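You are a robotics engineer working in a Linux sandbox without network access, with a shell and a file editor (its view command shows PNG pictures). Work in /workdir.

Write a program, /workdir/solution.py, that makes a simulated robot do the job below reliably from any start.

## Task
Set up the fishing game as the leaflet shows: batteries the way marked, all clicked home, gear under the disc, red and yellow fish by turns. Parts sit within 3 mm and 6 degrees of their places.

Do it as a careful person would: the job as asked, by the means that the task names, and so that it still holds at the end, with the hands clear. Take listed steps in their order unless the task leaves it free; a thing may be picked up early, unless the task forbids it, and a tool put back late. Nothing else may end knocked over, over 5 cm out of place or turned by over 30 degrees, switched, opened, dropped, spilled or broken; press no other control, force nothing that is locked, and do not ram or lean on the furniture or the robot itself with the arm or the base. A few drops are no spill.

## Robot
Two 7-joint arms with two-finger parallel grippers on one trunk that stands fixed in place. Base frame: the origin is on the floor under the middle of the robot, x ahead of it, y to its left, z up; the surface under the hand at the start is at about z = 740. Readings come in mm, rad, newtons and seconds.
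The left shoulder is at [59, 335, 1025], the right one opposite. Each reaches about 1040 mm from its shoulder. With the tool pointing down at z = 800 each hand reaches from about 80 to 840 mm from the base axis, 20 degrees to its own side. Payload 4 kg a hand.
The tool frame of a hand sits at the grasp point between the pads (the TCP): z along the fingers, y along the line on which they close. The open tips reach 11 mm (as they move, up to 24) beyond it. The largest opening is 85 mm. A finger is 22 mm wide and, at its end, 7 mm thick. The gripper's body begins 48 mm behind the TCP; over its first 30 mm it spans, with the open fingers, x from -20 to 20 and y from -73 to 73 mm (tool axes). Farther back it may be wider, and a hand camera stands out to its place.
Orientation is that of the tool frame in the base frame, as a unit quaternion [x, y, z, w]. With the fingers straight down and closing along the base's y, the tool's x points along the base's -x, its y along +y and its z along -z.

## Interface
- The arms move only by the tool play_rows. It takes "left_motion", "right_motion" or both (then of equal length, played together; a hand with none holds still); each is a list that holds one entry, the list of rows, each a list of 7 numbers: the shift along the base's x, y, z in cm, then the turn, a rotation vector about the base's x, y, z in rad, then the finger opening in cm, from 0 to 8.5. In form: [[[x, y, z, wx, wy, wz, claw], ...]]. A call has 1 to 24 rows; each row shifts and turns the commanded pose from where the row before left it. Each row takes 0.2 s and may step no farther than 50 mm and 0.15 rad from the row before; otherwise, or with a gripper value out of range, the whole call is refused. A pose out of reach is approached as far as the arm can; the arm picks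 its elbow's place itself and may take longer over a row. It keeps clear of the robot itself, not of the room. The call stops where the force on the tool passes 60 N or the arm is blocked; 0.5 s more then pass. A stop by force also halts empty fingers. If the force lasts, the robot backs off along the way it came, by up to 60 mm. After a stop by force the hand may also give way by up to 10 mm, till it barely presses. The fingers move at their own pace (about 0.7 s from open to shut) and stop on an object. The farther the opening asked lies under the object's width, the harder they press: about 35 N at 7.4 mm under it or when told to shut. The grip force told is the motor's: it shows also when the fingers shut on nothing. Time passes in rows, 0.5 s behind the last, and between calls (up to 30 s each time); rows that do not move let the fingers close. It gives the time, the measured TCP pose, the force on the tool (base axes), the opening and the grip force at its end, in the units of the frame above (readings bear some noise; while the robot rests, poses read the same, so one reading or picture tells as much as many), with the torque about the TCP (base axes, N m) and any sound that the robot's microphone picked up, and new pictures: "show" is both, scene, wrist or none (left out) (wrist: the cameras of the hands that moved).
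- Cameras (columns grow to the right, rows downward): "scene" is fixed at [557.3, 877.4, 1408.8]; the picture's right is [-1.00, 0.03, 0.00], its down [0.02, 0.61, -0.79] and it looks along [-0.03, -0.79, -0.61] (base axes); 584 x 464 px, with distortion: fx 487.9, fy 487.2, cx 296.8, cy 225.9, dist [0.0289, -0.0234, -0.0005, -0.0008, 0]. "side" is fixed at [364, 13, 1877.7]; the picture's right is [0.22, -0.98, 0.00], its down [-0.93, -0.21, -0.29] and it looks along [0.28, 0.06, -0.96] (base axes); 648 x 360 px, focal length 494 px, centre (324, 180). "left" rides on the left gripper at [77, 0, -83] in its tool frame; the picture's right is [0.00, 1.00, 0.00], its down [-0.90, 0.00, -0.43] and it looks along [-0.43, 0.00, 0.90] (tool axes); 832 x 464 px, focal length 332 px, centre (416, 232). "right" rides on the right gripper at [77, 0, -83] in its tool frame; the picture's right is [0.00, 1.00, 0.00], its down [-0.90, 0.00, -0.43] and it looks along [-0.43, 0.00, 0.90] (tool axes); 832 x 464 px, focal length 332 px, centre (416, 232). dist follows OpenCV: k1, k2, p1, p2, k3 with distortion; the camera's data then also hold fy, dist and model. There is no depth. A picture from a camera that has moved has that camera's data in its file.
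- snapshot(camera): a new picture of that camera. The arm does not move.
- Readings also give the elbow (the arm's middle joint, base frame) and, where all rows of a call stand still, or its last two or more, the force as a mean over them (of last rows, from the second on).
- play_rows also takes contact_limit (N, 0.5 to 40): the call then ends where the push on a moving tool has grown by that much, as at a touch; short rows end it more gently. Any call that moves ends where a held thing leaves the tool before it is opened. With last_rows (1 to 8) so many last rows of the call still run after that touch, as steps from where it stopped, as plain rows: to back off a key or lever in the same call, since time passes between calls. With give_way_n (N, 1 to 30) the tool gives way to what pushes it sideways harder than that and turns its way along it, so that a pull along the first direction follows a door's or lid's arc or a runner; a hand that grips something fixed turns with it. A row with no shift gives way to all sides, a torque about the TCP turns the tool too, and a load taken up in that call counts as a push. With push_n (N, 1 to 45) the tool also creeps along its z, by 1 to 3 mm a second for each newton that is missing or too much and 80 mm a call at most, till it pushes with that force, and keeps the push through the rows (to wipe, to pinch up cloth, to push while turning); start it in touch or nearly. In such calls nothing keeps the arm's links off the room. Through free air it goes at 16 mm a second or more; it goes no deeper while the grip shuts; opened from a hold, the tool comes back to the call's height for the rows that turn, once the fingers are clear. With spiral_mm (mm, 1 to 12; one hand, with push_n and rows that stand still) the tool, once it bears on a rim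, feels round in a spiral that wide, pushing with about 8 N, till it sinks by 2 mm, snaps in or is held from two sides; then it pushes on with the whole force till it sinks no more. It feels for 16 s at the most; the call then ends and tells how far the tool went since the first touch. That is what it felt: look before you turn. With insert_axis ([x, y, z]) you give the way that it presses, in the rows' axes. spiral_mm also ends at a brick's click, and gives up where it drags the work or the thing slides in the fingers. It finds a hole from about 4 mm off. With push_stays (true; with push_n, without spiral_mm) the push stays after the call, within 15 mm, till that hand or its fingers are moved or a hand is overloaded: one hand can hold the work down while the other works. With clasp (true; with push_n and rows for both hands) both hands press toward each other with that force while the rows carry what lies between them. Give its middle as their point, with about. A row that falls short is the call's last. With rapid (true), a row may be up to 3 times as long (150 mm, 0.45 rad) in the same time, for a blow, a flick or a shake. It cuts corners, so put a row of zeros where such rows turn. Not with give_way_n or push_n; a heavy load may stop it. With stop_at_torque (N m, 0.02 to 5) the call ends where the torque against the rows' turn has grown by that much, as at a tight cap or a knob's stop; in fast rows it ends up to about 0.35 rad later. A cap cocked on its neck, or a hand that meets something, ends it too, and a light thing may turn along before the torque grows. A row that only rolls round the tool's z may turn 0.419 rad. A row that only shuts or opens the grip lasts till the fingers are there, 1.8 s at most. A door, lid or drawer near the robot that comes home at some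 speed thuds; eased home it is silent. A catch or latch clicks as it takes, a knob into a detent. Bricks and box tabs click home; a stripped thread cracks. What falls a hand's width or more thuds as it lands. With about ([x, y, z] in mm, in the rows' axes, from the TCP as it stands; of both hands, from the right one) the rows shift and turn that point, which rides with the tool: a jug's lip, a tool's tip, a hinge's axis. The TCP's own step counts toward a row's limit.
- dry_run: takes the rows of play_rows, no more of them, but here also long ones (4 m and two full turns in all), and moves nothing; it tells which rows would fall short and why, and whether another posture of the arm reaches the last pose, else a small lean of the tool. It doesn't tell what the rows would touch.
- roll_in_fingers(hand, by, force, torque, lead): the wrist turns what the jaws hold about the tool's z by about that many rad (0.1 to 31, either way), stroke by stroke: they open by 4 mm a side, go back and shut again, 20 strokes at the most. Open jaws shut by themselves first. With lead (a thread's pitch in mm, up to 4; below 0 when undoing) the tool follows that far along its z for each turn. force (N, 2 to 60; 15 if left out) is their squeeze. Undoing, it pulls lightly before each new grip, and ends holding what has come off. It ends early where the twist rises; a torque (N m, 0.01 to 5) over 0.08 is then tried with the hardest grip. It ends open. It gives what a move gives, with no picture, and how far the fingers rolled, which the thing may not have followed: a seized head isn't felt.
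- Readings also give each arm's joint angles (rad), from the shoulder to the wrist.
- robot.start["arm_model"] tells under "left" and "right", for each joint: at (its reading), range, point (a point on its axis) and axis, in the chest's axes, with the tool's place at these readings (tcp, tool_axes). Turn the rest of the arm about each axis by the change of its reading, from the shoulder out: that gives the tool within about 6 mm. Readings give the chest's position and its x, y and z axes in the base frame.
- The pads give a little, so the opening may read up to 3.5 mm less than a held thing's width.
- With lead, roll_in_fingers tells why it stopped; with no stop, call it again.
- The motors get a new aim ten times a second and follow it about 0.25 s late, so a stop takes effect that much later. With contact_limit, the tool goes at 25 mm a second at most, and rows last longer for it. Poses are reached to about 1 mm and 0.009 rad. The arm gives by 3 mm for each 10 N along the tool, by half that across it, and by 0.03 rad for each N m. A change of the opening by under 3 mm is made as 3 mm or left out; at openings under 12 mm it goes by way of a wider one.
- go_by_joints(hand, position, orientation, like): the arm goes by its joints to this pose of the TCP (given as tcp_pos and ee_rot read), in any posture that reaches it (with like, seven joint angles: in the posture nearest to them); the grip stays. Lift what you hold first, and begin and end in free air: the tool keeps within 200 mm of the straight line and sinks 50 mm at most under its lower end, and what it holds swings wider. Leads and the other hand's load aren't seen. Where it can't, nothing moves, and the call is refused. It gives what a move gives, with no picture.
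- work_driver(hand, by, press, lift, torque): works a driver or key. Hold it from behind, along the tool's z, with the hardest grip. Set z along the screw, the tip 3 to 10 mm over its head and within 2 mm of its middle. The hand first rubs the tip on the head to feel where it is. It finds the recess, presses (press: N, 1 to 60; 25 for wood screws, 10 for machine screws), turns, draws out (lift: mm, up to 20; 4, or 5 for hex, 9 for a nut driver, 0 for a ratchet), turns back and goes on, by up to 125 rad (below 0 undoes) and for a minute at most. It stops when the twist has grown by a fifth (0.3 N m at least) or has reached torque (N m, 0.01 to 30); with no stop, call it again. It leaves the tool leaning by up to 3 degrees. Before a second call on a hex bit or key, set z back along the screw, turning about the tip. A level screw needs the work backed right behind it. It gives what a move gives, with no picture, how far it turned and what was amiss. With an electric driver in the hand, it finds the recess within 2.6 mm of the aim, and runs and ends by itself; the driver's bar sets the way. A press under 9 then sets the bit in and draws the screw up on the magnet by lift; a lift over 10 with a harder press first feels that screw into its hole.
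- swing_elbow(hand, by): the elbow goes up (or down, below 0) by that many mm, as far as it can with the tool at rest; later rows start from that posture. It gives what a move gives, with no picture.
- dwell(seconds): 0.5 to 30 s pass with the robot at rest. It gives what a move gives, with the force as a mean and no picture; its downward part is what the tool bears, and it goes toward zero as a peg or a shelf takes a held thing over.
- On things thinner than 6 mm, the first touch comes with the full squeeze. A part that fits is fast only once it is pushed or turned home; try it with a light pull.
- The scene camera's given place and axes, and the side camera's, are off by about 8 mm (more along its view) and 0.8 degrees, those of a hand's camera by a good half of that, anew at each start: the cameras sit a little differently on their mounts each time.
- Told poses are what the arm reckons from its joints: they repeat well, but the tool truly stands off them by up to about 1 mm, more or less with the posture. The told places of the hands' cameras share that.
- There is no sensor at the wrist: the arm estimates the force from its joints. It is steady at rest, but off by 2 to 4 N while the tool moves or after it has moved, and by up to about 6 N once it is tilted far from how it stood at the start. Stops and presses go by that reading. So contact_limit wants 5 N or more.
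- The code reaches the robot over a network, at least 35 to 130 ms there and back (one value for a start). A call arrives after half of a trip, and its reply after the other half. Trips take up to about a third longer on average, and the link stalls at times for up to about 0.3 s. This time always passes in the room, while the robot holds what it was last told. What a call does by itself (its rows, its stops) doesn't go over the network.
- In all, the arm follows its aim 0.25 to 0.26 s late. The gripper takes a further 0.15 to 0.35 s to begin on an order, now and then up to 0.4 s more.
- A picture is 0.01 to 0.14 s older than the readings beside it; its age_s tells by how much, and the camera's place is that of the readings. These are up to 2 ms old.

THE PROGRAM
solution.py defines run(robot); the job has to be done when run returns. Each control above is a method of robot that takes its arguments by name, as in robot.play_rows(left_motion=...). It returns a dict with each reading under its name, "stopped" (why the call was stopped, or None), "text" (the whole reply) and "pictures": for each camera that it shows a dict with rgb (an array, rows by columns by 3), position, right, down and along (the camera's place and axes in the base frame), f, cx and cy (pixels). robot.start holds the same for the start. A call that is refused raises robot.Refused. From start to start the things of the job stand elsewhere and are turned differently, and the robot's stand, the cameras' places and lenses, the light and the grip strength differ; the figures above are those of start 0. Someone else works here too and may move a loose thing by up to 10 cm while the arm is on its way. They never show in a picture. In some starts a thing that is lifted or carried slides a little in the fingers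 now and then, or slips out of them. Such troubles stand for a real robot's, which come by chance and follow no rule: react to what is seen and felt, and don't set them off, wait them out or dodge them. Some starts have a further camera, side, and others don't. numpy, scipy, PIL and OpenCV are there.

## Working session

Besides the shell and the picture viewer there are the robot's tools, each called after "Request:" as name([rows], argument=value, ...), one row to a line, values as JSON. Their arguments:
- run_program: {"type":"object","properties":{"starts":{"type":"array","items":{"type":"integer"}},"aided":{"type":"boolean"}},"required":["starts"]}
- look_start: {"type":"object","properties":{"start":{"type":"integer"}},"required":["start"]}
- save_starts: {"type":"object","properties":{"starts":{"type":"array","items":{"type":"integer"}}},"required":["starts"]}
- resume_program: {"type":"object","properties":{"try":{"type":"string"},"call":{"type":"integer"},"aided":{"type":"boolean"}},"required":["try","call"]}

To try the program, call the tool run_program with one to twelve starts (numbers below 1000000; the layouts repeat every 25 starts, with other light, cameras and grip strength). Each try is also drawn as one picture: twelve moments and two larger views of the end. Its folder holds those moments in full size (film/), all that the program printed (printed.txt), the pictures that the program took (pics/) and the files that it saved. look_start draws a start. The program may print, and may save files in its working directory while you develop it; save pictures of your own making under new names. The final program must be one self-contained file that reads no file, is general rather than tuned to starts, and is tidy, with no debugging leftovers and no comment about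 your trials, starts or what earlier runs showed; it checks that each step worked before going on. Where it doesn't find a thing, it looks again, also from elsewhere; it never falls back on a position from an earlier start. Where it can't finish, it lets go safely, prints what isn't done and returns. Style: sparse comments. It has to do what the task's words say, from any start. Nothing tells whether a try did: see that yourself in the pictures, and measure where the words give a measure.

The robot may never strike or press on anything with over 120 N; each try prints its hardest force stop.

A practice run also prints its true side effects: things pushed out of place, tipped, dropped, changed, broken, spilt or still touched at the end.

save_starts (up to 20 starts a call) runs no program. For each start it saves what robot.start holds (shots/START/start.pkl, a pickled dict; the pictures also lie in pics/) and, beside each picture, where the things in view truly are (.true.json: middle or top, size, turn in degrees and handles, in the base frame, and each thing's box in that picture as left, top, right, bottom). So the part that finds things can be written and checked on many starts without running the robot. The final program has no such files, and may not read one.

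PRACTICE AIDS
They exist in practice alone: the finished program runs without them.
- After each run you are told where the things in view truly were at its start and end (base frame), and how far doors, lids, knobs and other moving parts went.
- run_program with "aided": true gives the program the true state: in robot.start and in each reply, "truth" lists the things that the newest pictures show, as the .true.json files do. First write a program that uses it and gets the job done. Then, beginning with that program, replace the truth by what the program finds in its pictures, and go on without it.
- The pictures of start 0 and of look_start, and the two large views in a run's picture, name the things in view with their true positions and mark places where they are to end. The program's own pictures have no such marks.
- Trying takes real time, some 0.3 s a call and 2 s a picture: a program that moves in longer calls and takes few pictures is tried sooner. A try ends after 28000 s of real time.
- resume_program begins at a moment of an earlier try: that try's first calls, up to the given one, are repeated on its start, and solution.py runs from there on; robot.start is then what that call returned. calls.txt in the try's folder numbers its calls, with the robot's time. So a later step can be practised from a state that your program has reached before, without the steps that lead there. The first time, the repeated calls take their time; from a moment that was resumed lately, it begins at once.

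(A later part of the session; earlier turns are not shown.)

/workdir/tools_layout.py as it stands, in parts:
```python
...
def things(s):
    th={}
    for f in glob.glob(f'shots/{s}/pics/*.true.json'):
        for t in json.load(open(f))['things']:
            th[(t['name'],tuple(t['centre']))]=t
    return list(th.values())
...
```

```bash
cd /workdir; ls runs/005_start4; cut -c1-600 runs/005_start4/printed.txt | head -45
```

```text
calls.txt
film
film.png
log.pkl
pics
printed.txt
solution.py
left cmd [ 400.  450. 1020.] [-90.   0.   0.] got [ 411.4  357.3 1038.2] [-6.427e+01  2.500e-01  2.000e-02] F [0.1, 0.3, 0.9] w 85.2 0.0 None 3.4 ['left hand out of reach, approached as far as the arm can: row 9 (row 9: joint 6, 7 at its end (1 is at the shoulder); short by 12.0 mm and 0.052 rad)']
right cmd [ 500. -150.  950.] [-120.    0.    0.] got [ 500.1 -149.8  950.6] [-1.199e+02  2.000e-01 -1.100e-01] F [0.5, -0.8, 1.5] w 85.2 0.1 None 7.1 []
right dwell got [ 500.1 -149.9  950.8] [-1.1974e+02  1.0000e-01 -6.0000e-02] F [0.8, -0.9, 1.1] w 85.2 0.0 None 8.2 []
right dwell got [ 500.1 -149.9  950.7] [-1.1974e+02  1.0000e-01 -6.0000e-02] F [0.5, -1.1, 1.1] w 85.2 0.0 None 9.3 []
right dwell got [ 500.1 -149.9  950.7] [-1.1974e+02  1.0000e-01 -6.0000e-02] F [0.5, -0.9, 1.1] w 85.2 0.0 None 10.4 []
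right dwell got [ 500.1 -149.9  950.7] [-1.1974e+02  1.0000e-01 -6.0000e-02] F [0.7, -1.2, 1.0] w 85.2 0.0 None 11.4 []
right dwell got [ 500.1 -149.9  950.7] [-1.1974e+02  1.0000e-01 -6.0000e-02] F [0.8, -1.1, 1.2] w 85.2 0.1 None 15.0 []
right rel [0, 0, 0] got [ 500.1 -149.9  950.7] [-1.1974e+02  1.0000e-01 -6.0000e-02] F [0.5, -1.3, 1.1] w 85.2 0.0 None 15.8 []
right rel [0.3, 0, 0] got [ 500.1 -149.9  950.7] [-1.1974e+02  1.0000e-01 -6.0000e-02] F [0.6, -0.9, 1.2] w 85.2 0.1 None 16.5 []
right rel [0.3, 0, 0] got [ 500.1 -149.9  950.7] [-1.1974e+02  1.0000e-01 -6.0000e-02] F [0.6, -0.8, 1.0] w 85.2 0.1 None 17.3 []
right rel [0.3, 0, 0] got [ 501.2 -149.8  950.9] [-1.1974e+02  1.0000e-01 -6.0000e-02] F [0.5, -0.1, 1.3] w 85.2 0.0 None 18.1 []
right rel [-0.3, 0, 0] got [ 501.2 -149.8  950.9] [-1.1974e+02  1.0000e-01 -6.0000e-02] F [0.5, -0.2, 1.6] w 85.2 0.1 None 18.9 []
right rel [-0.3, 0, 0] got [ 500.7 -149.9  950.8] [-1.1974e+02  1.0000e-01 -6.0000e-02] F [0.0, -0.4, 0.9] w 85.2 0.0 None 19.7 []
right rel [0, 1, 0] got [ 500.4 -148.9  950.8] [-1.1974e+02  1.0000e-01 -6.0000e-02] F [-0.6, -0.9, 0.6] w 85.2 0.0 None 20.4 []
right rel [0, -1, 0] got [ 500.8 -149.8  950.5] [-1.1974e+02  1.0000e-01 -6.0000e-02] F [-0.1, -0.9, 0.4] w 85.2 0.0 None 21.2 []
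right rel [0, 0, -1] got [ 500.5 -150.2  949.7] [-1.1974e+02  1.0000e-01 -6.0000e-02] F [0.7, -0.8, -0.1] w 85.2 0.0 None 22.0 []
right rel [0, 0, -20] got [ 500.1 -149.7  930.1] [-1.1974e+02  1.0000e-01 -6.0000e-02] F [-0.2, -1.7, 1.0] w 85.2 0.0 None 23.0 []
right rel [0, 0, 0] got [ 500.  -150.1  929.8] [-1.1974e+02  1.0000e-01 -6.0000e-02] F [-0.2, -1.3, 1.1] w 85.2 0.2 None 23.7 []
right rel [0, 0, 0] got [ 500.  -150.1  929.9] [-1.1974e+02  1.0000e-01 -6.0000e-02] F [-0.2, -1.1, 1.0] w 85.2 0.0 None 24.5 []
right rel [0, 0, 20] got [ 500.2 -150.1  950. ] [-1.1974e+02  1.0000e-01 -6.0000e-02] F [-0.9, 0.1, 0.3] w 85.2 0.1 None 25.3 []
right rel [0, 0, 0] got [ 500.3 -150.   949.5] [-1.1974e+02  1.0000e-01 -6.0000e-02] F [-0.6, 0.0, 0.2] w 85.2 0.1 None 26.1 []
right rel [0, 0, 0] got [ 500.2 -150.   949.5] [-1.1974e+02  1.0000e-01 -6.0000e-02] F [-0.4, 0.2, 0.3] w 85.2 0.0 None 26.8 []
{'stopped': None, 'text': 'right hand would fall short: row 2, 3 (row 2: joint 4 at its end (1 is at the shoulder); short by 139.0 mm and 0.0 rad; another posture of the arm reaches the last pose)', 'right hand would fall short': 'row 2, 3 (row 2: joint 4 at its end (1 is at the shoulder); short by 139.0 mm and 0.0 rad; another posture of the arm reaches the last pose)', 'pictures': {}} 0.4850504398345947
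{'stopped': None, 'text': 'every row is in reach', 'every row is in reach': '', 'pictures': {}}
{'stopped': None, 'text': 'right hand would fall short: row 1 (row 1: joint 7 at its end (1 is at the shoulder); short by 14.0 mm and 0.332 rad; another posture of the arm reaches the last pose)', 'right hand would fall short': 'row 1 (row 1: joint 7 at its end (1 is at the shoulder); short by 14.0 mm and 0.332 rad; another posture of the arm reaches the last pose)', 'pictures': {}}
right cmd [491.2 -82.5 884.7] [7. 0. 0.] got [490.9 -82.6 884. ] [ 6.88 -0.1   0.24] F [-1.4, -1.5, 0.9] w 85.2 0.1 None 31.4 []
right cmd [591.9 -70.1 839.5] [7. 0. 0.] got [591.9 -70.1 839.6] [ 6.77 -0.13 -0.34] F [0.7, -2.1, 1.3] w 85.2 0.2 None 33.3 []
right cmd [491.1 -82.5 856.1] [ 7. 32.  0.] got [491.1 -83.  856.2] [7.390e+00 3.211e+01 2.000e-02] F [0.3, -0.5, 3.2] w 85.2 0.1 None 35.9 []
right cmd [499.7 -62.3 884.7] [-53.   0.   0.] got [499.7 -62.5 884.3] [-5.308e+01 -5.000e-02 -1.500e-01] F [0.0, 1.0, 0.9] w 85.2 0.1 None 39.6 []
right cmd [592.1 -69.7 839.5] [-53.   0.   0.] got [591.4 -69.5 840.1] [-53.08   0.2    0.1 ] F [1.5, -0.1, 1.0] w 85.2 0.0 None 41.5 []
right cmd [519.2 -16.2 856.1] [-53.  32.   0.] got [519.7 -16.3 856.2] [-5.301e+01  3.194e+01 -3.000e-02] F [1.9, -1.0, 1.9] w 85.2 0.0 None 43.6 []
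right cmd [521.5 -59.6 884.7] [-113.    0.    0.] got [521.  -59.3 885.1] [-113.     -0.13   -0.19] F [1.7, 0.6, 1.2] w 85.2 0.0 None 47.3 []
right cmd [592.5 -69.7 839.5] [-113.    0.    0.] got [592.5 -69.5 839.1] [-112.84    0.29    0.22] F [-1.7, -0.7, 2.5] w 85.2 0.1 None 48.9 []
right cmd [579.6 -33.5 873.4] [-113.   15.    0.] got [579.1 -33.5 874. ] [-1.1305e+02  1.4660e+01  9.0000e-02] F [2.6, -1.7, 2.2] w 85.2 0.1 None 50.7 []
right cmd [534.7 -77.1 884.7] [-173.    0.    0.] got [535.6 -78.1 885. ] [-173.12    0.22   -0.24] F [2.5, 0.5, 1.4] w 85.2 0.1 None 54.0 []
right cmd [592.7 -70.  839.5] [-173.    0.    0.] got [592.7 -69.2 838.6] [-1.73e+02  2.00e-02  3.40e-01] F [1.8, 0.2, 1.1] w 85.2 0.1 None 55.6 []
right cmd [605.9 -68.4 873.4] [-173.   15.    0.] got [606.2 -68.6 874.3] [-172.8    14.72   -0.24] F [0.6, -0.3, -1.1] w 85.2 0.1 None 57.5 []
right cmd [526.1 -97.3 884.7] [-233.    0.    0.] got [526.2 -97.7 883.9] [-2.3298e+02  3.1000e-01 -1.0000e-01] F [1.8, 0.1, -1.2] w 85.2 0.0 None 60.8 []
right cmd [592.6 -70.4 839.5] [-233.    0.    0.] got [592.2 -70.1 839.3] [-2.3339e+02 -2.0000e-01 -1.0000e-01] F [1.9, -0.6, 1.6] w 85.2 0.1 None 62.5 []
right cmd [ 605.9 -131.2  856.1] [-233.   32.    0.] got [ 605.9 -131.8  856.4] [-2.3274e+02  3.2040e+01 -6.0000e-02] F [-1.5, -1.1, 0.4] w 85.2 0.1 None 64.8 []
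right cmd [ 508.  -101.1  884.7] [-283.    0.    0.] got [ 508.1 -100.5  884.6] [-2.8333e+02 -2.3000e-01 -1.1000e-01] F [1.0, -0.7, 1.6] w 85.2 0.1 None 68.2 []
right cmd [592.2 -70.4 839.5] [-283.    0.    0.] got [591.6 -70.7 839.8] [-2.8266e+02  2.3000e-01  1.1000e-01] F [0.4, -0.7, 1.9] w 85.2 0.2 None 70.1 []
right cmd [ 546.4 -143.8  856.1] [-283.   32.    0.] got [ 546.9 -143.9  857.1] [-2.8308e+02  3.2200e+01  2.3000e-01] F [0.2, -0.2, 1.0] w 85.2 0.1 None 72.4 []
right cmd [ 400. -350.  950.] [-200.    0.    0.] got [ 400.1 -349.7  949.8] [-1.9981e+02 -2.3000e-01 -4.0000e-02] F [-0.2, -0.7, 0.5] w 85.2 0.2 None 76.0 []
right cmd [ 400.1 -349.7  949.8] [-199.8   -0.2   -0. ] got [ 400.3 -349.3  949.8] [-2.0004e+02 -9.0000e-02 -1.3000e-01] F [-0.5, 0.2, 0.3] w 85.2 0.1 None 77.6 []
```

```bash
cd /workdir; python3 - <<'E'
import pickle,cv2,numpy as np
L=pickle.load(open('runs/005_start4/log.pkl','rb'))
a=[l['pic']['rgb'][::-1,::-1] for l in L if l['tag']=='hand']
b=[l['pic']['rgb'] for l in L if l['tag']=='fing']
top=np.vstack([np.hstack(a[:2]),np.hstack(a[2:])])
bot=np.vstack([np.hstack([x[250:] for x in b[i:i+2]]) for i in(0,2,4)])
cv2.imwrite('tmp/a.png',np.vstack([top,bot])[...,::-1])
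for l in L[:24:3]:
    p=l['pic'];R=l['R']
    print((R.T@(p['position']-l['p'])).round(2),(R.T@np.array([p['right'],p['down'],p['along']]).T).T.round(4).tolist())
E
```

```text
[ 77.36   0.7  -83.86] [[-0.0003, 1.0, 0.0002], [-0.9037, -0.0001, -0.4281], [-0.4282, -0.0004, 0.9037]]
[ 78.15  -0.09 -83.73] [[-0.0008, 1.0, 0.0029], [-0.9023, 0.0005, -0.431], [-0.4311, -0.0029, 0.9023]]
[ 77.25  -0.95 -83.53] [[-0.0004, 1.0, 0.0014], [-0.9023, 0.0001, -0.4312], [-0.4312, -0.0014, 0.9023]]
[ 76.09  -0.8  -83.68] [[-0.0007, 0.9999, -0.0011], [-0.9022, -0.0011, -0.4312], [-0.4313, 0.0007, 0.9022]]
[ 75.87   0.3  -83.51] [[-0.0003, 0.9999, -0.0024], [-0.9023, -0.0012, -0.431], [-0.4311, 0.002, 0.9023]]
[ 76.42   0.42 -83.79] [[0.0008, 0.9999, -0.0018], [-0.9026, -0.0001, -0.4306], [-0.4305, 0.0019, 0.9026]]
[ 75.7   -0.5  -83.78] [[0.0006, 1.0, -0.0017], [-0.9022, -0.0002, -0.4313], [-0.4312, 0.0019, 0.9022]]
[ 75.7   -0.5  -83.78] [[0.0006, 1.0, -0.0018], [-0.9022, -0.0002, -0.4313], [-0.4311, 0.0019, 0.9022]]
```

View /workdir/tmp/a.png

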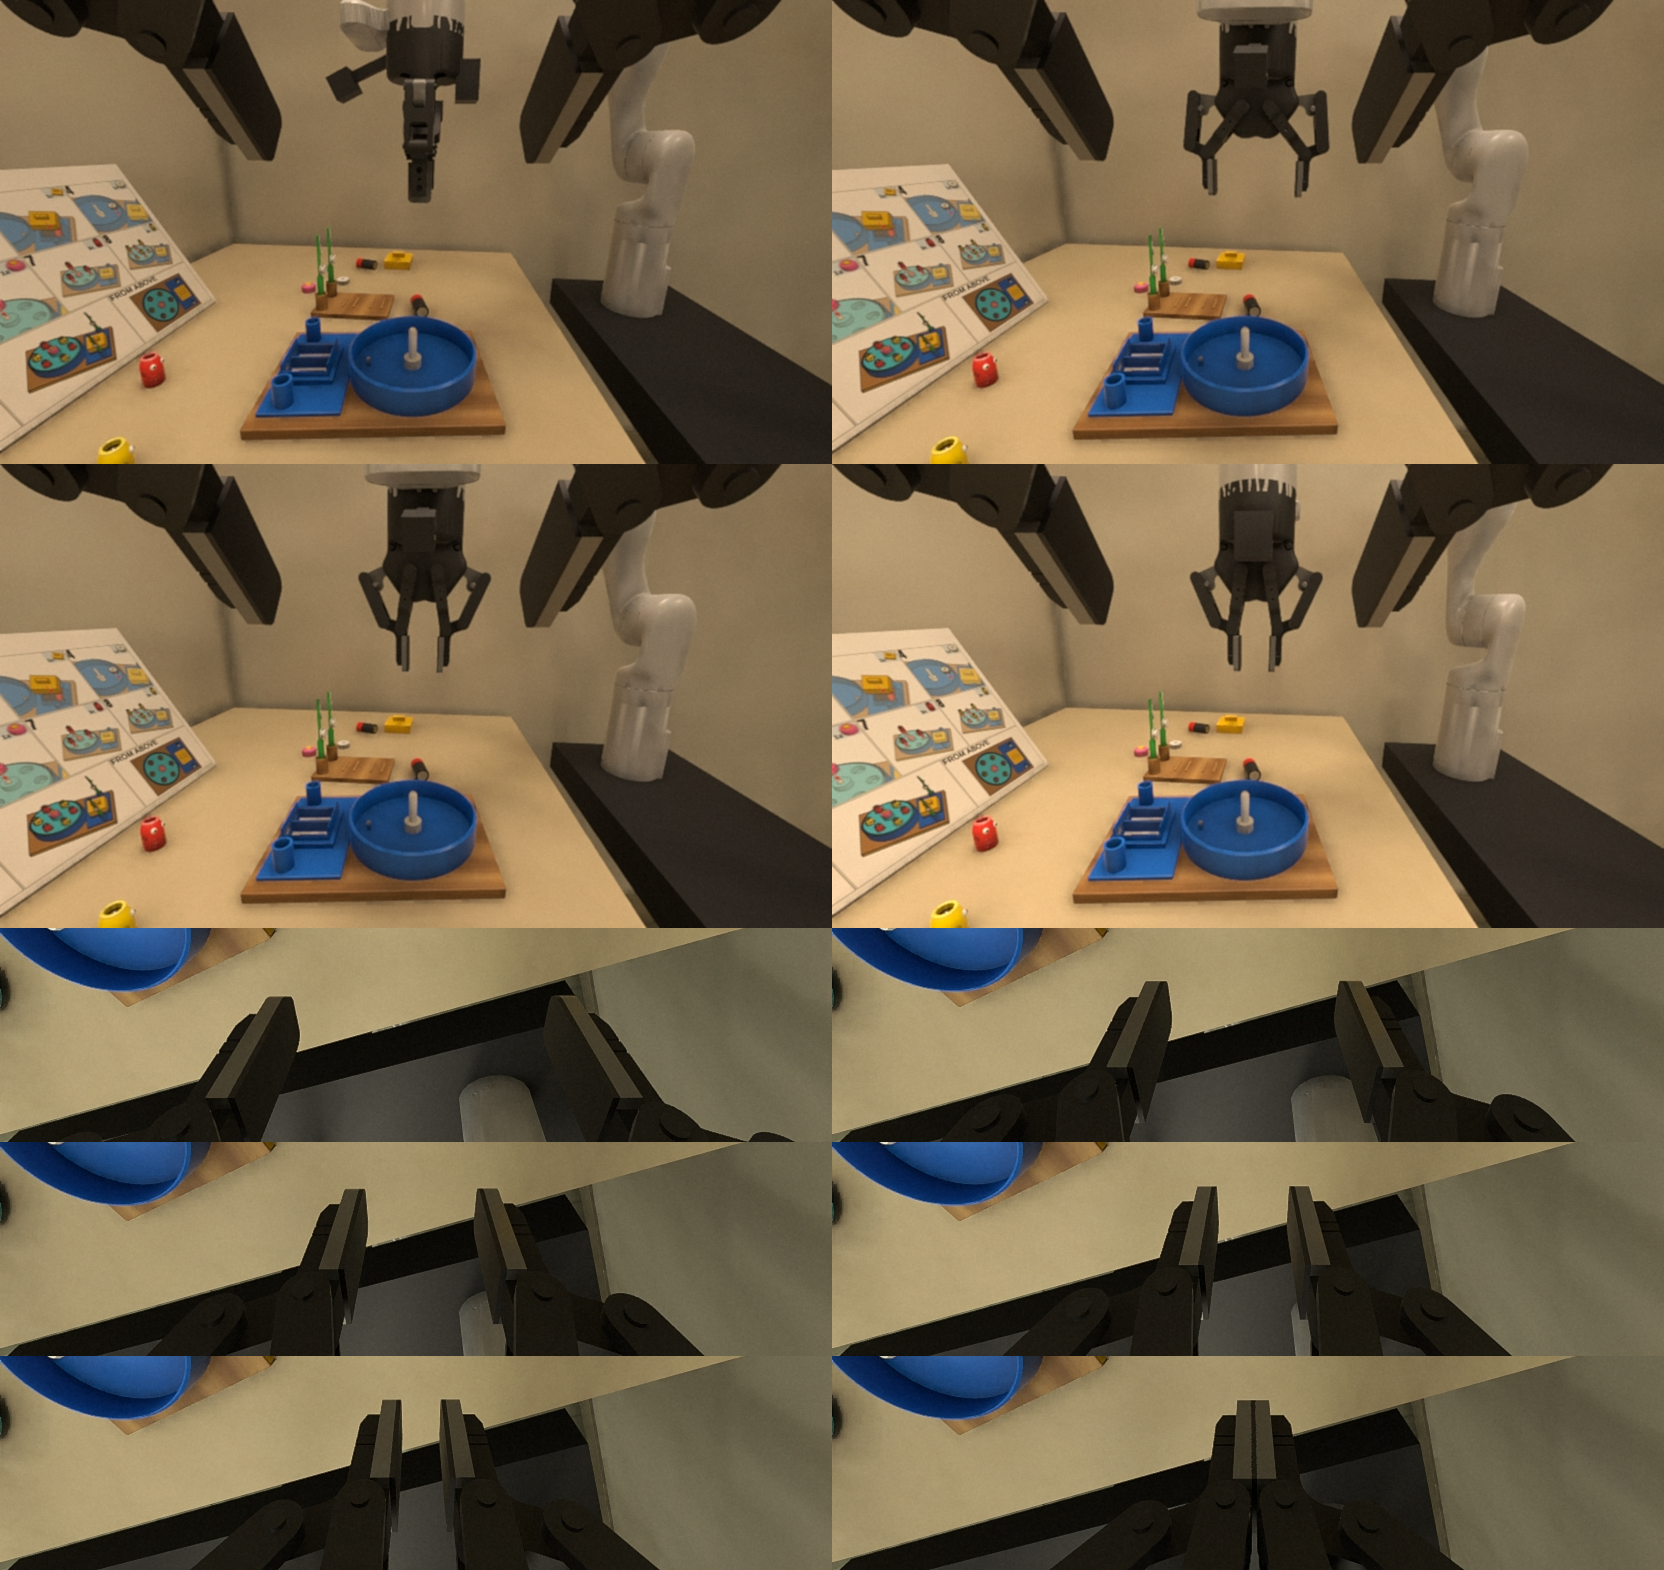

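```bash
cd /workdir; python3 - <<'E'
import pickle,cv2,numpy as np
ims=[]
for s in range(25):
    d=pickle.load(open(f'shots/{s}/start.pkl','rb'))
    row=[]
    for c in('right','left'):
        im=d['pictures'][c]['rgb']
        row.append(np.median(im[:280].reshape(-1,3),0))
        if s in (1,2,3,5,7,9,10,12,13,14,16,17,20,21,23): ims.append(cv2.resize(im,None,fx=.38,fy=.38,interpolation=cv2.INTER_AREA))
    print(s,row[0],row[1],(row[0]/row[0][1]).round(2),(row[1]/row[1][1]).round(2), d['pictures']['left']['f'],d['pictures']['right']['f'])
cv2.imwrite('tmp/a.png',np.vstack([np.hstack(ims[i:i+6]) for i in range(0,30,6)])[...,::-1])
E
```

```text
0 [163. 139.  97.] [209. 183. 142.] [1.17 1.   0.7 ] [1.14 1.   0.78] 331.5 331.5
1 [137. 122.  91.] [151. 134.  99.] [1.12 1.   0.75] [1.13 1.   0.74] 331.5 331.5
2 [153. 134. 104.] [139. 126.  95.] [1.14 1.   0.78] [1.1  1.   0.75] 331.5 331.5
3 [136. 117.  88.] [139. 131. 103.] [1.16 1.   0.75] [1.06 1.   0.79] 331.5 331.5
4 [122. 103.  78.] [164. 136.  97.] [1.18 1.   0.76] [1.21 1.   0.71] 331.5 331.5
5 [153. 139. 106.] [136. 136. 116.] [1.1  1.   0.76] [1.   1.   0.85] 331.5 331.5
6 [133. 120.  96.] [153. 133. 104.] [1.11 1.   0.8 ] [1.15 1.   0.78] 331.5 331.5
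7 [147. 135. 103.] [141. 155. 131.] [1.09 1.   0.76] [0.91 1.   0.85] 331.5 331.5
8 [154. 137. 104.] [158. 135.  97.] [1.12 1.   0.76] [1.17 1.   0.72] 331.5 331.5
9 [177. 155. 121.] [152. 134. 108.] [1.14 1.   0.78] [1.13 1.   0.81] 331.5 331.5
10 [158. 138. 100.] [167. 151. 115.] [1.14 1.   0.72] [1.11 1.   0.76] 331.5 331.5
11 [186. 162. 115.] [189. 169. 131.] [1.15 1.   0.71] [1.12 1.   0.78] 331.5 331.5
12 [136. 116.  85.] [149. 127.  92.] [1.17 1.   0.73] [1.17 1.   0.72] 331.5 331.5
13 [178. 153. 112.] [181. 162. 122.] [1.16 1.   0.73] [1.12 1.   0.75] 331.5 331.5
14 [131. 111.  83.] [140. 123.  93.] [1.18 1.   0.75] [1.14 1.   0.76] 331.5 331.5
15 [179. 152. 112.] [182. 174. 135.] [1.18 1.   0.74] [1.05 1.   0.78] 331.5 331.5
16 [184. 160. 124.] [158. 140. 106.] [1.15 1.   0.78] [1.13 1.   0.76] 331.5 331.5
17 [118. 101.  75.] [134. 130.  97.] [1.17 1.   0.74] [1.03 1.   0.75] 331.5 331.5
18 [139. 126.  98.] [134. 128. 104.] [1.1  1.   0.78] [1.05 1.   0.81] 331.5 331.5
19 [131. 118.  91.] [129. 117.  93.] [1.11 1.   0.77] [1.1  1.   0.79] 331.5 331.5
20 [143. 123.  92.] [128. 126.  96.] [1.16 1.   0.75] [1.02 1.   0.76] 331.5 331.5
21 [151. 133.  99.] [163. 156. 121.] [1.14 1.   0.74] [1.04 1.   0.78] 331.5 331.5
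22 [146. 127.  99.] [150. 143. 117.] [1.15 1.   0.78] [1.05 1.   0.82] 331.5 331.5
23 [161. 142. 104.] [160. 149. 118.] [1.13 1.   0.73] [1.07 1.   0.79] 331.5 331.5
24 [124. 109.  87.] [125. 123.  94.] [1.14 1.   0.8 ] [1.02 1.   0.76] 331.5 331.5
```

View /workdir/tmp/a.png

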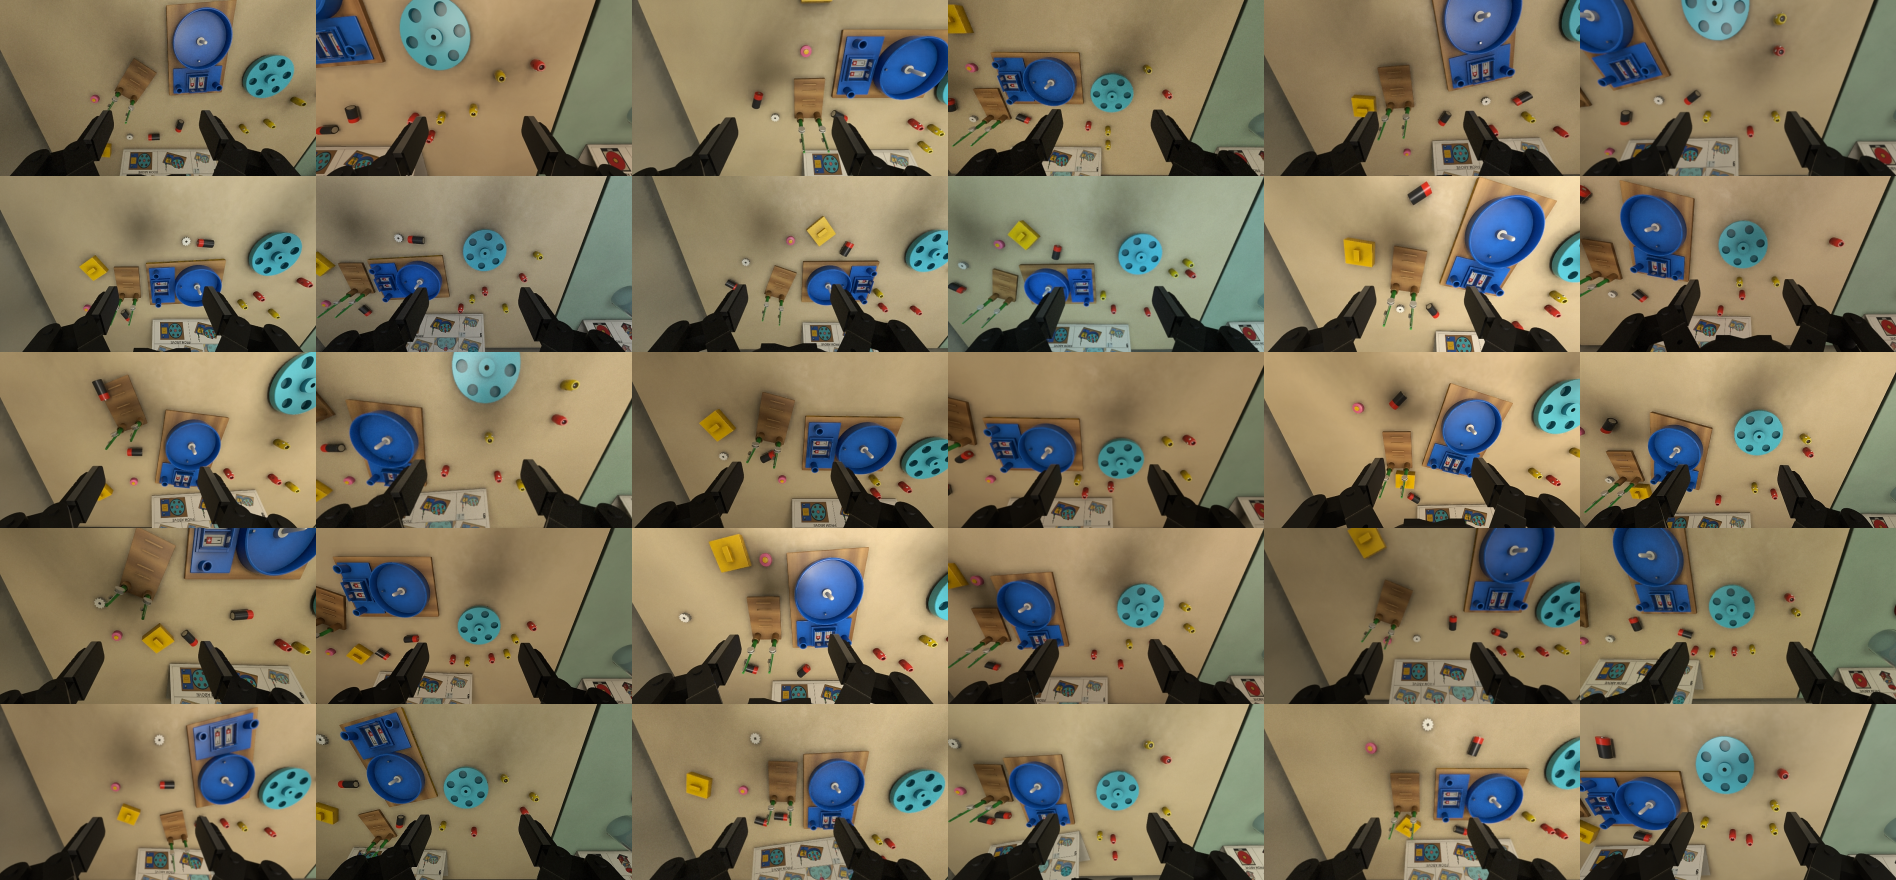

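```bash
cd /workdir; cat > dev/colors.py <<'E'
import pickle,cv2,numpy as np,sys
sys.path.insert(0,'.')
from tools_layout import things
S={}
for s in range(25):
    d=pickle.load(open(f'shots/{s}/start.pkl','rb'))
    for c in('right','left'):
        p=d['pictures'][c];im=p['rgb'].astype(np.float32)
        sub=im[:280:4,::4].reshape(-1,3)+1
        ch=np.median(sub/sub[:,1:2],0)
        im=im*np.array([1.14,1,.76])/ch*140/np.median(sub[:,1])
        hsv=cv2.cvtColor((im/255).astype(np.float32),cv2.COLOR_RGB2HSV)
        R=np.array([p['right'],p['down'],p['along']])
        def add(n,P):
            q=R@(np.array(P)-p['position']);u,v=q[:2]/q[2]*p['f']+[p['cx'],p['cy']]
            if 0<u<831 and 0<v<463 and (v<280 or 340<u<490 and v<430): S.setdefault(n,[]).append(hsv[int(v),int(u)])
        for t in things(s):
            a=np.radians(t['yaw']);M=np.array([[np.cos(a),-np.sin(a),0],[np.sin(a),np.cos(a),0],[0,0,1]]);C=np.array(t['centre'])
            A=lambda n,*l:[add(n,C+M@np.array(x)) for x in l]
            n=t['name']
            if 'toy fish' in n and 'rod' not in n: A(n,(0,0,-8),(3,0,-8),(0,3,-8),(-3,0,-8),(0,-3,-8))
            if 'gear' in n: A(n,(8,0,5),(0,8,5),(-8,0,5),(0,-8,5));A('table',(25,0,-5),(-25,0,-5),(0,25,-5))
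            if 'cap' in n: A(n,(10,0,0),(0,10,0),(-10,0,0),(0,-10,0))
            if 'cover' in n: A(n,(20,20,5),(-20,20,5),(0,0,0),(25,0,-5),(-25,0,-5))
            if 'disc' in n: A(n,(30,0,5),(-30,0,5),(0,30,5),(0,-30,5))
            if 'round' in n: A('bat+',(18,0,0));A('bat-',(-8,0,0))
            if 'rod' in n: A(n,(0,0,-20),(0,0,-25))
            if 'holder' in n: A('wood',(30,0,-10),(-30,0,-10))
            if 'base' in n: A(n,(-40,40,-20),(-40,-40,-20),(0,10,-20),(70,60,-20),(70,-60,-20));A('wood',(-125,80,-24),(-125,-80,-24))
np.set_printoptions(precision=2,suppress=True,linewidth=200)
for n,v in S.items():
    v=np.array(v);v[:,0]=(v[:,0]+90)%360-90
    print(f'{n:20s}',len(v),*[np.percentile(v[:,i],[1,5,50,95,99]) for i in range(3)])
E
python3 dev/colors.py
```

```text
fishing game base    208 [ 50.01 213.48 215.57 220.42 222.24] [0.11 0.52 0.78 0.84 0.85] [0.47 0.49 0.63 0.8  0.86]
wood                 139 [ 27.49  28.4   30.95  34.01 218.09] [0.4  0.46 0.57 0.65 0.84] [0.32 0.38 0.54 0.73 0.78]
drive gear           114 [30.55 35.24 38.48 43.68 45.79] [0.11 0.12 0.16 0.38 0.49] [0.17 0.28 0.71 0.89 0.93]
table                84 [34.4  35.49 37.74 39.7  40.58] [0.17 0.27 0.34 0.39 0.41] [0.42 0.46 0.61 0.76 0.8 ]
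pond disc            146 [182.41 183.53 186.24 187.96 190.26] [0.31 0.38 0.55 0.6  0.82] [0.3  0.46 0.62 0.78 0.81]
toy fishing rod      95 [ 34.03  36.9   94.16 112.8  115.59] [0.14 0.26 0.65 0.75 0.85] [0.18 0.24 0.35 0.7  0.85]
battery cover        102 [39.68 41.49 45.43 46.95 86.63] [0.32 0.71 0.97 1.   1.  ] [0.41 0.48 0.74 0.92 0.94]
hub cap              90 [-16.85 -16.04  -6.93  43.16  46.12] [0.35 0.36 0.52 0.87 0.97] [0.34 0.42 0.68 0.92 0.98]
red toy fish         272 [ 4.45  5.04  6.87 12.8  21.93] [0.28 0.47 0.81 0.84 0.87] [0.33 0.37 0.48 0.67 0.77]
yellow toy fish      276 [34.11 42.12 46.85 49.71 50.77] [0.22 0.46 0.88 0.97 1.  ] [0.27 0.35 0.49 0.63 0.74]
bat+                 49 [ 4.12  4.16  6.47 33.05 44.69] [0.11 0.19 0.77 0.87 0.88] [0.13 0.15 0.58 0.87 0.91]
bat-                 47 [-12.47   4.86  32.08  48.34  51.23] [0.05 0.06 0.15 0.66 0.86] [0.1  0.13 0.18 0.55 0.74]
```

```bash
cd /workdir; cat > dev/vis0.py <<'E'
import numpy as np, cv2
from scipy.spatial.transform import Rotation as Rot
from scipy.optimize import least_squares
np.set_printoptions(precision=2,suppress=True,linewidth=200)
def frame(p=(0,0,0),R=None):
    T=np.eye(4);T[:3,3]=p
    if R is not None:T[:3,:3]=R
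    return T
def rv(v): return Rot.from_rotvec(np.radians(v)).as_matrix()
def twist(v): return frame(v[:3],rv(v[3:]))
def tf(T,P): return np.asarray(P)@T[:3,:3].T+T[:3,3]
def lathe(prof,at=(0,0),n=48):
    a=np.arange(n)*2*np.pi/n
    return np.vstack([np.c_[at[0]+r*np.cos(a),at[1]+r*np.sin(a),np.full(n,z)] for r,z in prof])
def box(x0,x1,y0,y1,z0,z1): return np.array([[x,y,z] for x in(x0,x1) for y in(y0,y1) for z in(z0,z1)],float)
def tip(w): return np.sqrt(57.15**2-(w/2-5.3)**2)-32.4
def gain(rgb):
    sub=rgb[:280:4,::4].reshape(-1,3)+1.
    r=sub/sub[:,1:2];ok=(r[:,2]<.97)&(r[:,2]>.62)&(r[:,0]>.85)&(r[:,0]<1.27)&(sub[:,1]>70)
    return np.array([1.14,1,.76])/np.median(r[ok],0)*.55/np.median(sub[ok,1])
class View:
    def __init__(s,pic,tool,w,g=None,mount=np.eye(4)):
        s.raw=pic['rgb'];s.rgb=(pic['rgb']*(gain(pic['rgb']) if g is None else g)).astype(np.float32)
        s.hsv=cv2.cvtColor(cv2.GaussianBlur(s.rgb,(0,0),.7),cv2.COLOR_RGB2HSV)
        s.told=frame(pic['position'],Rot.from_matrix(np.array([pic['right'],pic['down'],pic['along']]).T).as_matrix())
        s.f=pic['f'];s.c=np.array([pic['cx'],pic['cy']])-.5;s.tool=tool;s.w=w;s.mount=mount;s.m={}
        s.free=np.ones(s.raw.shape[:2],np.float32)
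    def block(s):
        s.free[:]=1
        for g in(1,-1):
            t=tip(s.w);h=s.w/2
            for b in(box(-11,11,g*h,g*(h+7.5),t-40,t),box(-9,9,g*(h+3),g*(h+14),t-42,t-7),box(-14,14,g*(h+1),g*(h+24),t-55,t-34),box(-18,18,g*(h-6),g*(h+50),t-62,t-46)):
                uv=s.project(tf(s.tool,b));cv2.fillConvexPoly(s.free,cv2.convexHull(uv.astype(np.int32)),0)
        s.free=cv2.erode(s.free,np.ones((7,7)))
    @property
    def pose(s): return s.told@s.mount
    def project(s,P,pose=None):
        T=s.pose if pose is None else pose
        q=(P-T[:3,3])@T[:3,:3];return q[...,:2]/np.maximum(q[...,2:],5)*s.f+s.c
    def ground(s,uv,z):
        T=s.pose;d=np.r_[(np.array(uv)-s.c)/s.f,1]@T[:3,:3].T;return T[:3,3]+d*(z-T[2,3])/d[2]
    def mask(s,t):
        if t not in s.m:
            h,sa,v=np.moveaxis(s.hsv,2,0);h=(h+90)%360-90
            s.m[t]={'blue':lambda:(h>202)&(h<245)&(sa>.2),'teal':lambda:(h>150)&(h<200)&(sa>.12),'white':lambda:(sa<.25)&(v>.3),
             'black':lambda:(v<.3)&(sa<.5),'red':lambda:(h>-3)&(h<18)&(sa>.55),'yellow':lambda:(h>38)&(h<62)&(sa>.65),'pink':lambda:(h>-40)&(h<10)&(sa>.25),
             'green':lambda:(h>70)&(h<150)&(sa>.35),'cell':lambda:(v<.3)&(sa<.33)|(h>-3)&(h<18)&(sa>.55)}[t]().astype(np.float32)
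        return s.m[t]
def sample(im,uv): 
    uv=uv.astype(np.float32)
    if uv.ndim==2: return sample(im,uv[:,None])[:,0]
    return cv2.remap(im,uv[...,0],uv[...,1],cv2.INTER_LINEAR)
def contour(v,pieces,T,step=4):
    lab=np.zeros(v.raw.shape[:2],np.uint8);tones=[None];out=[];off=0
    for P,t in pieces:
        if t not in tones: tones.append(t)
        uv=v.project(tf(T,P));i=cv2.convexHull(uv.astype(np.float32),returnPoints=False)[:,0];j=np.roll(i,-1)
        cv2.fillConvexPoly(lab,np.round(uv[i]*16).astype(np.int32),tones.index(t),shift=4)
        d=uv[j]-uv[i];L=np.linalg.norm(d,axis=1);cum=np.r_[0,np.cumsum(L)]
        at=np.arange(step/2,cum[-1],step);k=np.searchsorted(cum,at)-1;f=(at-cum[k])/L[k]
        n=np.c_[d[k,1],-d[k,0]]/L[k,None];p=uv[i[k]]+d[k]*f[:,None]
        out.append(np.c_[p,n,i[k]+off,j[k]+off,f,np.full(len(k),tones.index(t))]);off+=len(P)
    o=np.vstack(out);H,W=lab.shape
    o=o[(o[:,0]>5)&(o[:,0]<W-6)&(o[:,1]>5)&(o[:,1]<H-6)]
    at=lambda q:lab[np.round(q[:,1]).astype(int),np.round(q[:,0]).astype(int)]
    ok=(at(o[:,:2]-2*o[:,2:4])==o[:,7])&(at(o[:,:2]+2*o[:,2:4])!=o[:,7])&(at(o[:,:2]+4*o[:,2:4])!=o[:,7])&(o[:,7]>0)
    o=o[ok]
    if len(o): o=o[sample(v.free,o[:,:2])>.99]
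    return o,tones
def edges(v,o,tones,R):
    s=np.arange(-R-3,R+3.01,.5);e=np.full(len(o),np.nan)
    for k,t in enumerate(tones):
        i=np.nonzero(o[:,7]==k)[0]
        if not len(i): continue
        uv=o[i,None,:2]+s[None,:,None]*o[i,None,2:4]
        if t in('dark','bright'):
            m=np.log(sample(v.rgb,uv).mean(2)+.03)*(4 if t=='bright' else -4)
        else: m=sample(v.mask(t),uv)
        r=cv2.filter2D(m,-1,np.array([[1]*6+[0]+[-1]*6],np.float32)/6)[:,6:-6]
        b=np.argmax(r*(1-.25*np.abs(s[6:-6])/R),1);ok=r[np.arange(len(i)),b]>.45;s0=s[6:-6][b]
        for it in range(2):
            q=np.arange(-3,3.01,.5);c=sample(v.rgb,o[i,None,:2]+(s0[:,None]+q)[...,None]*o[i,None,2:4])
            ci,co=c[:,:2].mean(1),c[:,-2:].mean(1);d=ci-co
            al=np.clip(((c-co[:,None])*d[:,None]).sum(2)/((d*d).sum(1)[:,None]+1e-6),.2,.8)
            s0=s0+(((al-.2)/.6)[:,2:-2].mean(1)-.5)*4.5
        e[i]=np.where(ok,s0,np.nan)
    return e
def draw(v,sets,sc=2):
    im=cv2.resize(v.raw,None,fx=sc,fy=sc,interpolation=cv2.INTER_CUBIC)[...,::-1].copy()
    for uv,col in sets:
        for p in uv:
            if np.isfinite(p).all() and np.abs(p).max()<5000:
                x,y=np.round((p+.5)*sc-.5).astype(int)
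                if 0<=x<im.shape[1] and 0<=y<im.shape[0]: im[y,x]=col;im[y,max(x-1,0)]=col
    return im
E
cat > dev/ba_base.py <<'E'
import sys,pickle;sys.path.insert(0,'dev')
from vis0 import *
L=[l for l in pickle.load(open('runs/005_start4/log.pkl','rb')) if l['tag']=='base']
V=[View(l['pic'],frame(l['p'],l['R']),l['w']) for l in L]
mode=sys.argv[1]
M0=frame([77,0,-83.7],Rot.from_matrix(np.array([[0,1,0],[-.9023,0,-.4311],[-.4311,0,.9023]]).T).as_matrix())
for v in V:
    if mode=='tcp': v.told=v.tool@M0
    if mode=='mix': v.told[:3,3]=v.tool[:3,3]+v.told[:3,:3]@M0[:3,:3].T@M0[:3,3]
    v.block();v.free=cv2.erode(v.free,np.ones((21,21)))
D=dict(px=-43,pr=80.5,pz=48,bz=12,dx0=39,dx1=132,dy=80,dz=15,cr=10,cz=27,sr=4.5,sz=70,kx=110,ky=62,kr=11,kz=45,sx=-43)
names=list(D)
def model(d):
    d=dict(zip(names,d));g=lambda k:d[k]
    return [(box(g('dx0'),g('dx1'),-g('dy'),g('dy'),g('bz'),g('dz')),'blue'),(lathe([(g('pr'),g('bz')),(g('pr'),g('pz'))],(g('px'),0),144),'blue'),
      *[(lathe([(g('kr'),15),(g('kr'),g('kz'))],(g('kx'),s*g('ky'))),'blue') for s in(1,-1)],(box(58,126,-34,34,15,40),None),
      (lathe([(g('cr'),g('cz')-2),(g('cr'),g('cz'))],(g('sx'),0)),'white'),(lathe([(g('sr'),27),(g('sr'),g('sz')),(3,g('sz')+3)],(g('sx'),0)),'white')]
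x=np.r_[np.zeros(6),503,-81,740,7,0,0,0,list(D.values())];x0=x.copy()
def Tb(x): return frame(x[6:9],rv([0,0,x[9]]))
for R in(25,15,8,5,3,3,3):
    obs=[]
    for v in V:
        v.mount=twist(x[:6]);v.f=331.5+x[10];v.c=np.array([415.5,231.5])+x[11:13];o,t=contour(v,model(x[13:]),Tb(x));e=edges(v,o,t,R);k=np.isfinite(e);obs.append((o[k],o[k,:2]+e[k,None]*o[k,2:4]))
    def res(x,split=False):
        P=tf(Tb(x),np.vstack([p for p,_ in model(x[13:])]));r=[]
        for v,(o,e) in zip(V,obs):
            Q=P[o[:,4].astype(int)]*(1-o[:,6:7])+P[o[:,5].astype(int)]*o[:,6:7];v.f=331.5+x[10];v.c=np.array([415.5,231.5])+x[11:13]
            r.append(((v.project(Q,v.told@twist(x[:6]))-e)*o[:,2:4]).sum(1))
        if split: return r
        r=np.concatenate(r);c=R/5;r=np.sign(r)*c*np.sqrt(np.log1p((r/c)**2))
        return np.r_[r,(x[8]-740)*100,x[10:13]*(100 if len(sys.argv)<3 else .01),(x[13:]-x0[13:])*.05]
    x=least_squares(res,x,max_nfev=8).x
    r=res(x,1);print(R,sum(map(len,r)),np.median(np.abs(np.concatenate(r))))
print(x[:13],{k:round(float(a),2) for k,a in zip(names,x[13:])});print([round(float(np.median(np.abs(a))),2) for a in r])
P=np.vstack([p for p,_ in model(x[13:])])
for v,(o,e) in zip(V,obs):
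    Q=P[o[:,4].astype(int)]*(1-o[:,6:7])+P[o[:,5].astype(int)]*o[:,6:7]
    s=least_squares(lambda y:((v.project(tf(Tb(x)@twist(np.r_[y[:3],0,0,y[3]]),Q))-e)*o[:,2:4]).sum(1),np.zeros(4),loss='cauchy',f_scale=.5)
    print(s.x,round(np.median(np.abs(s.fun)),2),end=' | ')
ims=[draw(V[i],[(obs[i][0][:,:2],(0,255,0)),(obs[i][1],(0,0,255))],1) for i in(0,2,4,8)]
cv2.imwrite('tmp/a.png',np.vstack([np.hstack(ims[:2]),np.hstack(ims[2:])]))
pickle.dump(x,open(f'tmp/ba_{mode}.pkl','wb'))
E
for m in cam tcp mix; do echo; echo == $m; python3 dev/ba_base.py $m | tail -4; done; python3 dev/ba_base.py cam f | tail -4
```

```text
== cam
3 5468 0.40309223566701124
[ -0.98  -6.93   4.85   0.05  -0.27   0.19 501.35 -80.27 740.     6.47  -0.     0.     0.  ] {'px': -41.19, 'pr': 81.92, 'pz': 46.79, 'bz': 14.84, 'dx0': 39.34, 'dx1': 130.64, 'dy': 79.67, 'dz': 19.83, 'cr': 10.72, 'cz': 33.89, 'sr': 5.03, 'sz': 71.06, 'kx': 104.92, 'ky': 64.2, 'kr': 10.8, 'kz': 50.61, 'sx': -41.15}
[0.69, 0.45, 0.41, 0.39, 0.35, 0.8, 0.22, 0.23, 0.31, 0.29, 0.52, 0.58, 0.23, 0.23, 0.53, 0.64, 0.29, 0.83]
[-0.47  0.29 -0.55 -0.03] 0.16 | [ 0.19  0.22 -0.45 -0.01] 0.13 | [-0.06 -0.12 -0.16 -0.02] 0.26 | [-0.23  0.07 -0.39 -0.01] 0.19 | [-0.19 -0.03  0.17  0.11] 0.21 | [-0.39  0.47  0.58 -0.23] 0.37 | [ 0.05 -0.02 -0.31  0.02] 0.17 | [ 0.24 -0.1   0.17  0.06] 0.15 | [ 0.22 -0.15  0.13 -0.06] 0.22 | [ 0.08 -0.33  0.18 -0.01] 0.1 | [-0.57  0.05  0.04 -0.04] 0.28 | [-0.74  0.01  0.02  0.12] 0.33 | [-0.09 -0.04 -0.18 -0.03] 0.17 | [ 0.16 -0.05  0.12  0.01] 0.17 | [-0.17  0.03 -0.03  0.14] 0.45 | [ 0.49  0.06 -0.15  0.12] 0.24 | [ 0.16  0.1   0.13 -0.06] 0.24 | [ 0.53 -0.58  0.15  0.24] 0.41 | 
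== tcp
3 5452 0.3647109296267702
[ -0.82  -7.06   5.59   0.06  -0.33   0.32 502.37 -80.78 740.     6.35  -0.     0.     0.  ] {'px': -41.0, 'pr': 81.81, 'pz': 46.22, 'bz': 14.49, 'dx0': 39.36, 'dx1': 130.49, 'dy': 79.53, 'dz': 19.44, 'cr': 10.71, 'cz': 33.38, 'sr': 5.01, 'sz': 70.36, 'kx': 104.77, 'ky': 64.02, 'kr': 10.8, 'kz': 50.2, 'sx': -41.01}
[0.61, 0.81, 0.4, 0.32, 0.3, 0.83, 0.2, 0.35, 0.26, 0.24, 0.39, 0.43, 0.29, 0.27, 0.72, 0.38, 0.26, 1.01]
[-0.45  0.23 -0.36 -0.06] 0.14 | [ 0.04  0.44 -0.57 -0.12] 0.14 | [-0.28 -0.02 -0.15 -0.01] 0.29 | [-0.07  0.04 -0.44 -0.  ] 0.16 | [-0.14 -0.1  -0.07  0.07] 0.2 | [-0.37  0.15  0.29 -0.38] 0.33 | [-0.05 -0.14 -0.1   0.01] 0.16 | [ 0.3  -0.06  0.12  0.11] 0.16 | [ 0.11  0.02 -0.04 -0.02] 0.21 | [ 0.02 -0.22  0.24  0.01] 0.11 | [-0.55  0.03 -0.29 -0.05] 0.27 | [-0.72 -0.08 -0.15  0.11] 0.3 | [ 0.2   0.04  0.06 -0.03] 0.18 | [ 0.17 -0.08  0.13  0.01] 0.16 | [-0.48 -0.02 -0.05  0.14] 0.51 | [ 0.21 -0.02 -0.16  0.06] 0.22 | [ 0.07 -0.04  0.15 -0.01] 0.24 | [ 0.62 -0.82  0.58  0.3 ] 0.47 | 
== mix
3 5451 0.37255249696779713
[ -0.96  -7.08   5.59   0.05  -0.29   0.26 502.25 -80.88 740.     6.39  -0.     0.     0.  ] {'px': -41.13, 'pr': 81.84, 'pz': 46.29, 'bz': 14.42, 'dx0': 39.32, 'dx1': 130.49, 'dy': 79.58, 'dz': 19.36, 'cr': 10.7, 'cz': 33.48, 'sr': 5.01, 'sz': 70.45, 'kx': 104.81, 'ky': 64.08, 'kr': 10.8, 'kz': 50.05, 'sx': -41.0}
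[0.81, 0.69, 0.43, 0.3, 0.3, 0.71, 0.18, 0.3, 0.25, 0.34, 0.42, 0.49, 0.19, 0.29, 0.56, 0.39, 0.32, 0.93]
[-0.6   0.31 -0.51 -0.03] 0.15 | [ 0.14  0.35 -0.49 -0.  ] 0.13 | [-0.26 -0.01 -0.21 -0.01] 0.28 | [-0.15 -0.1  -0.47 -0.01] 0.17 | [-0.07 -0.1  -0.05  0.09] 0.21 | [-0.3   0.19  0.36 -0.24] 0.36 | [-0.03 -0.06 -0.17  0.01] 0.17 | [ 0.28 -0.    0.24  0.06] 0.16 | [-0.02  0.07  0.14 -0.06] 0.2 | [ 0.13 -0.31  0.18 -0.01] 0.11 | [-0.44  0.11 -0.25 -0.04] 0.25 | [-0.75 -0.12 -0.08  0.12] 0.29 | [ 0.06  0.02 -0.   -0.02] 0.17 | [ 0.2  -0.11  0.17  0.01] 0.18 | [-0.37 -0.05 -0.07  0.15] 0.43 | [ 0.12  0.13 -0.24  0.12] 0.23 | [ 0.15 -0.05  0.17 -0.05] 0.22 | [ 0.59 -0.73  0.64  0.23] 0.44 | 3 5470 0.41651134643652826
[ -0.82  -6.76   4.94  -0.13  -0.25   0.2  501.37 -80.26 740.     6.46   0.14   0.47   1.59] {'px': -41.14, 'pr': 81.88, 'pz': 46.69, 'bz': 14.68, 'dx0': 39.37, 'dx1': 130.5, 'dy': 79.58, 'dz': 19.7, 'cr': 10.69, 'cz': 33.75, 'sr': 5.01, 'sz': 70.98, 'kx': 104.89, 'ky': 64.23, 'kr': 10.79, 'kz': 50.48, 'sx': -41.05}
[0.6, 0.53, 0.44, 0.38, 0.41, 0.76, 0.25, 0.26, 0.37, 0.26, 0.53, 0.55, 0.25, 0.24, 0.52, 0.65, 0.32, 0.79]
[-0.42  0.23 -0.68 -0.1 ] 0.16 | [ 0.16  0.25 -0.41 -0.02] 0.13 | [ 0.01 -0.1  -0.18 -0.07] 0.26 | [-0.26  0.04 -0.48  0.04] 0.2 | [-0.16 -0.05  0.15  0.12] 0.25 | [-0.4   0.32  0.54 -0.19] 0.33 | [-0.    0.04 -0.31  0.02] 0.15 | [ 0.3  -0.09  0.23  0.05] 0.2 | [ 0.25 -0.12  0.15 -0.09] 0.25 | [ 0.04 -0.32  0.11 -0.01] 0.1 | [-0.44  0.08  0.14 -0.06] 0.26 | [-0.7   0.05 -0.    0.11] 0.34 | [-0.08 -0.09 -0.17 -0.03] 0.19 | [ 0.25 -0.09  0.23  0.03] 0.17 | [-0.09  0.02  0.06  0.15] 0.39 | [ 0.47  0.01 -0.17  0.08] 0.22 | [ 0.16  0.09  0.21 -0.05] 0.19 | [ 0.52 -0.49  0.23  0.18] 0.43 | 
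```

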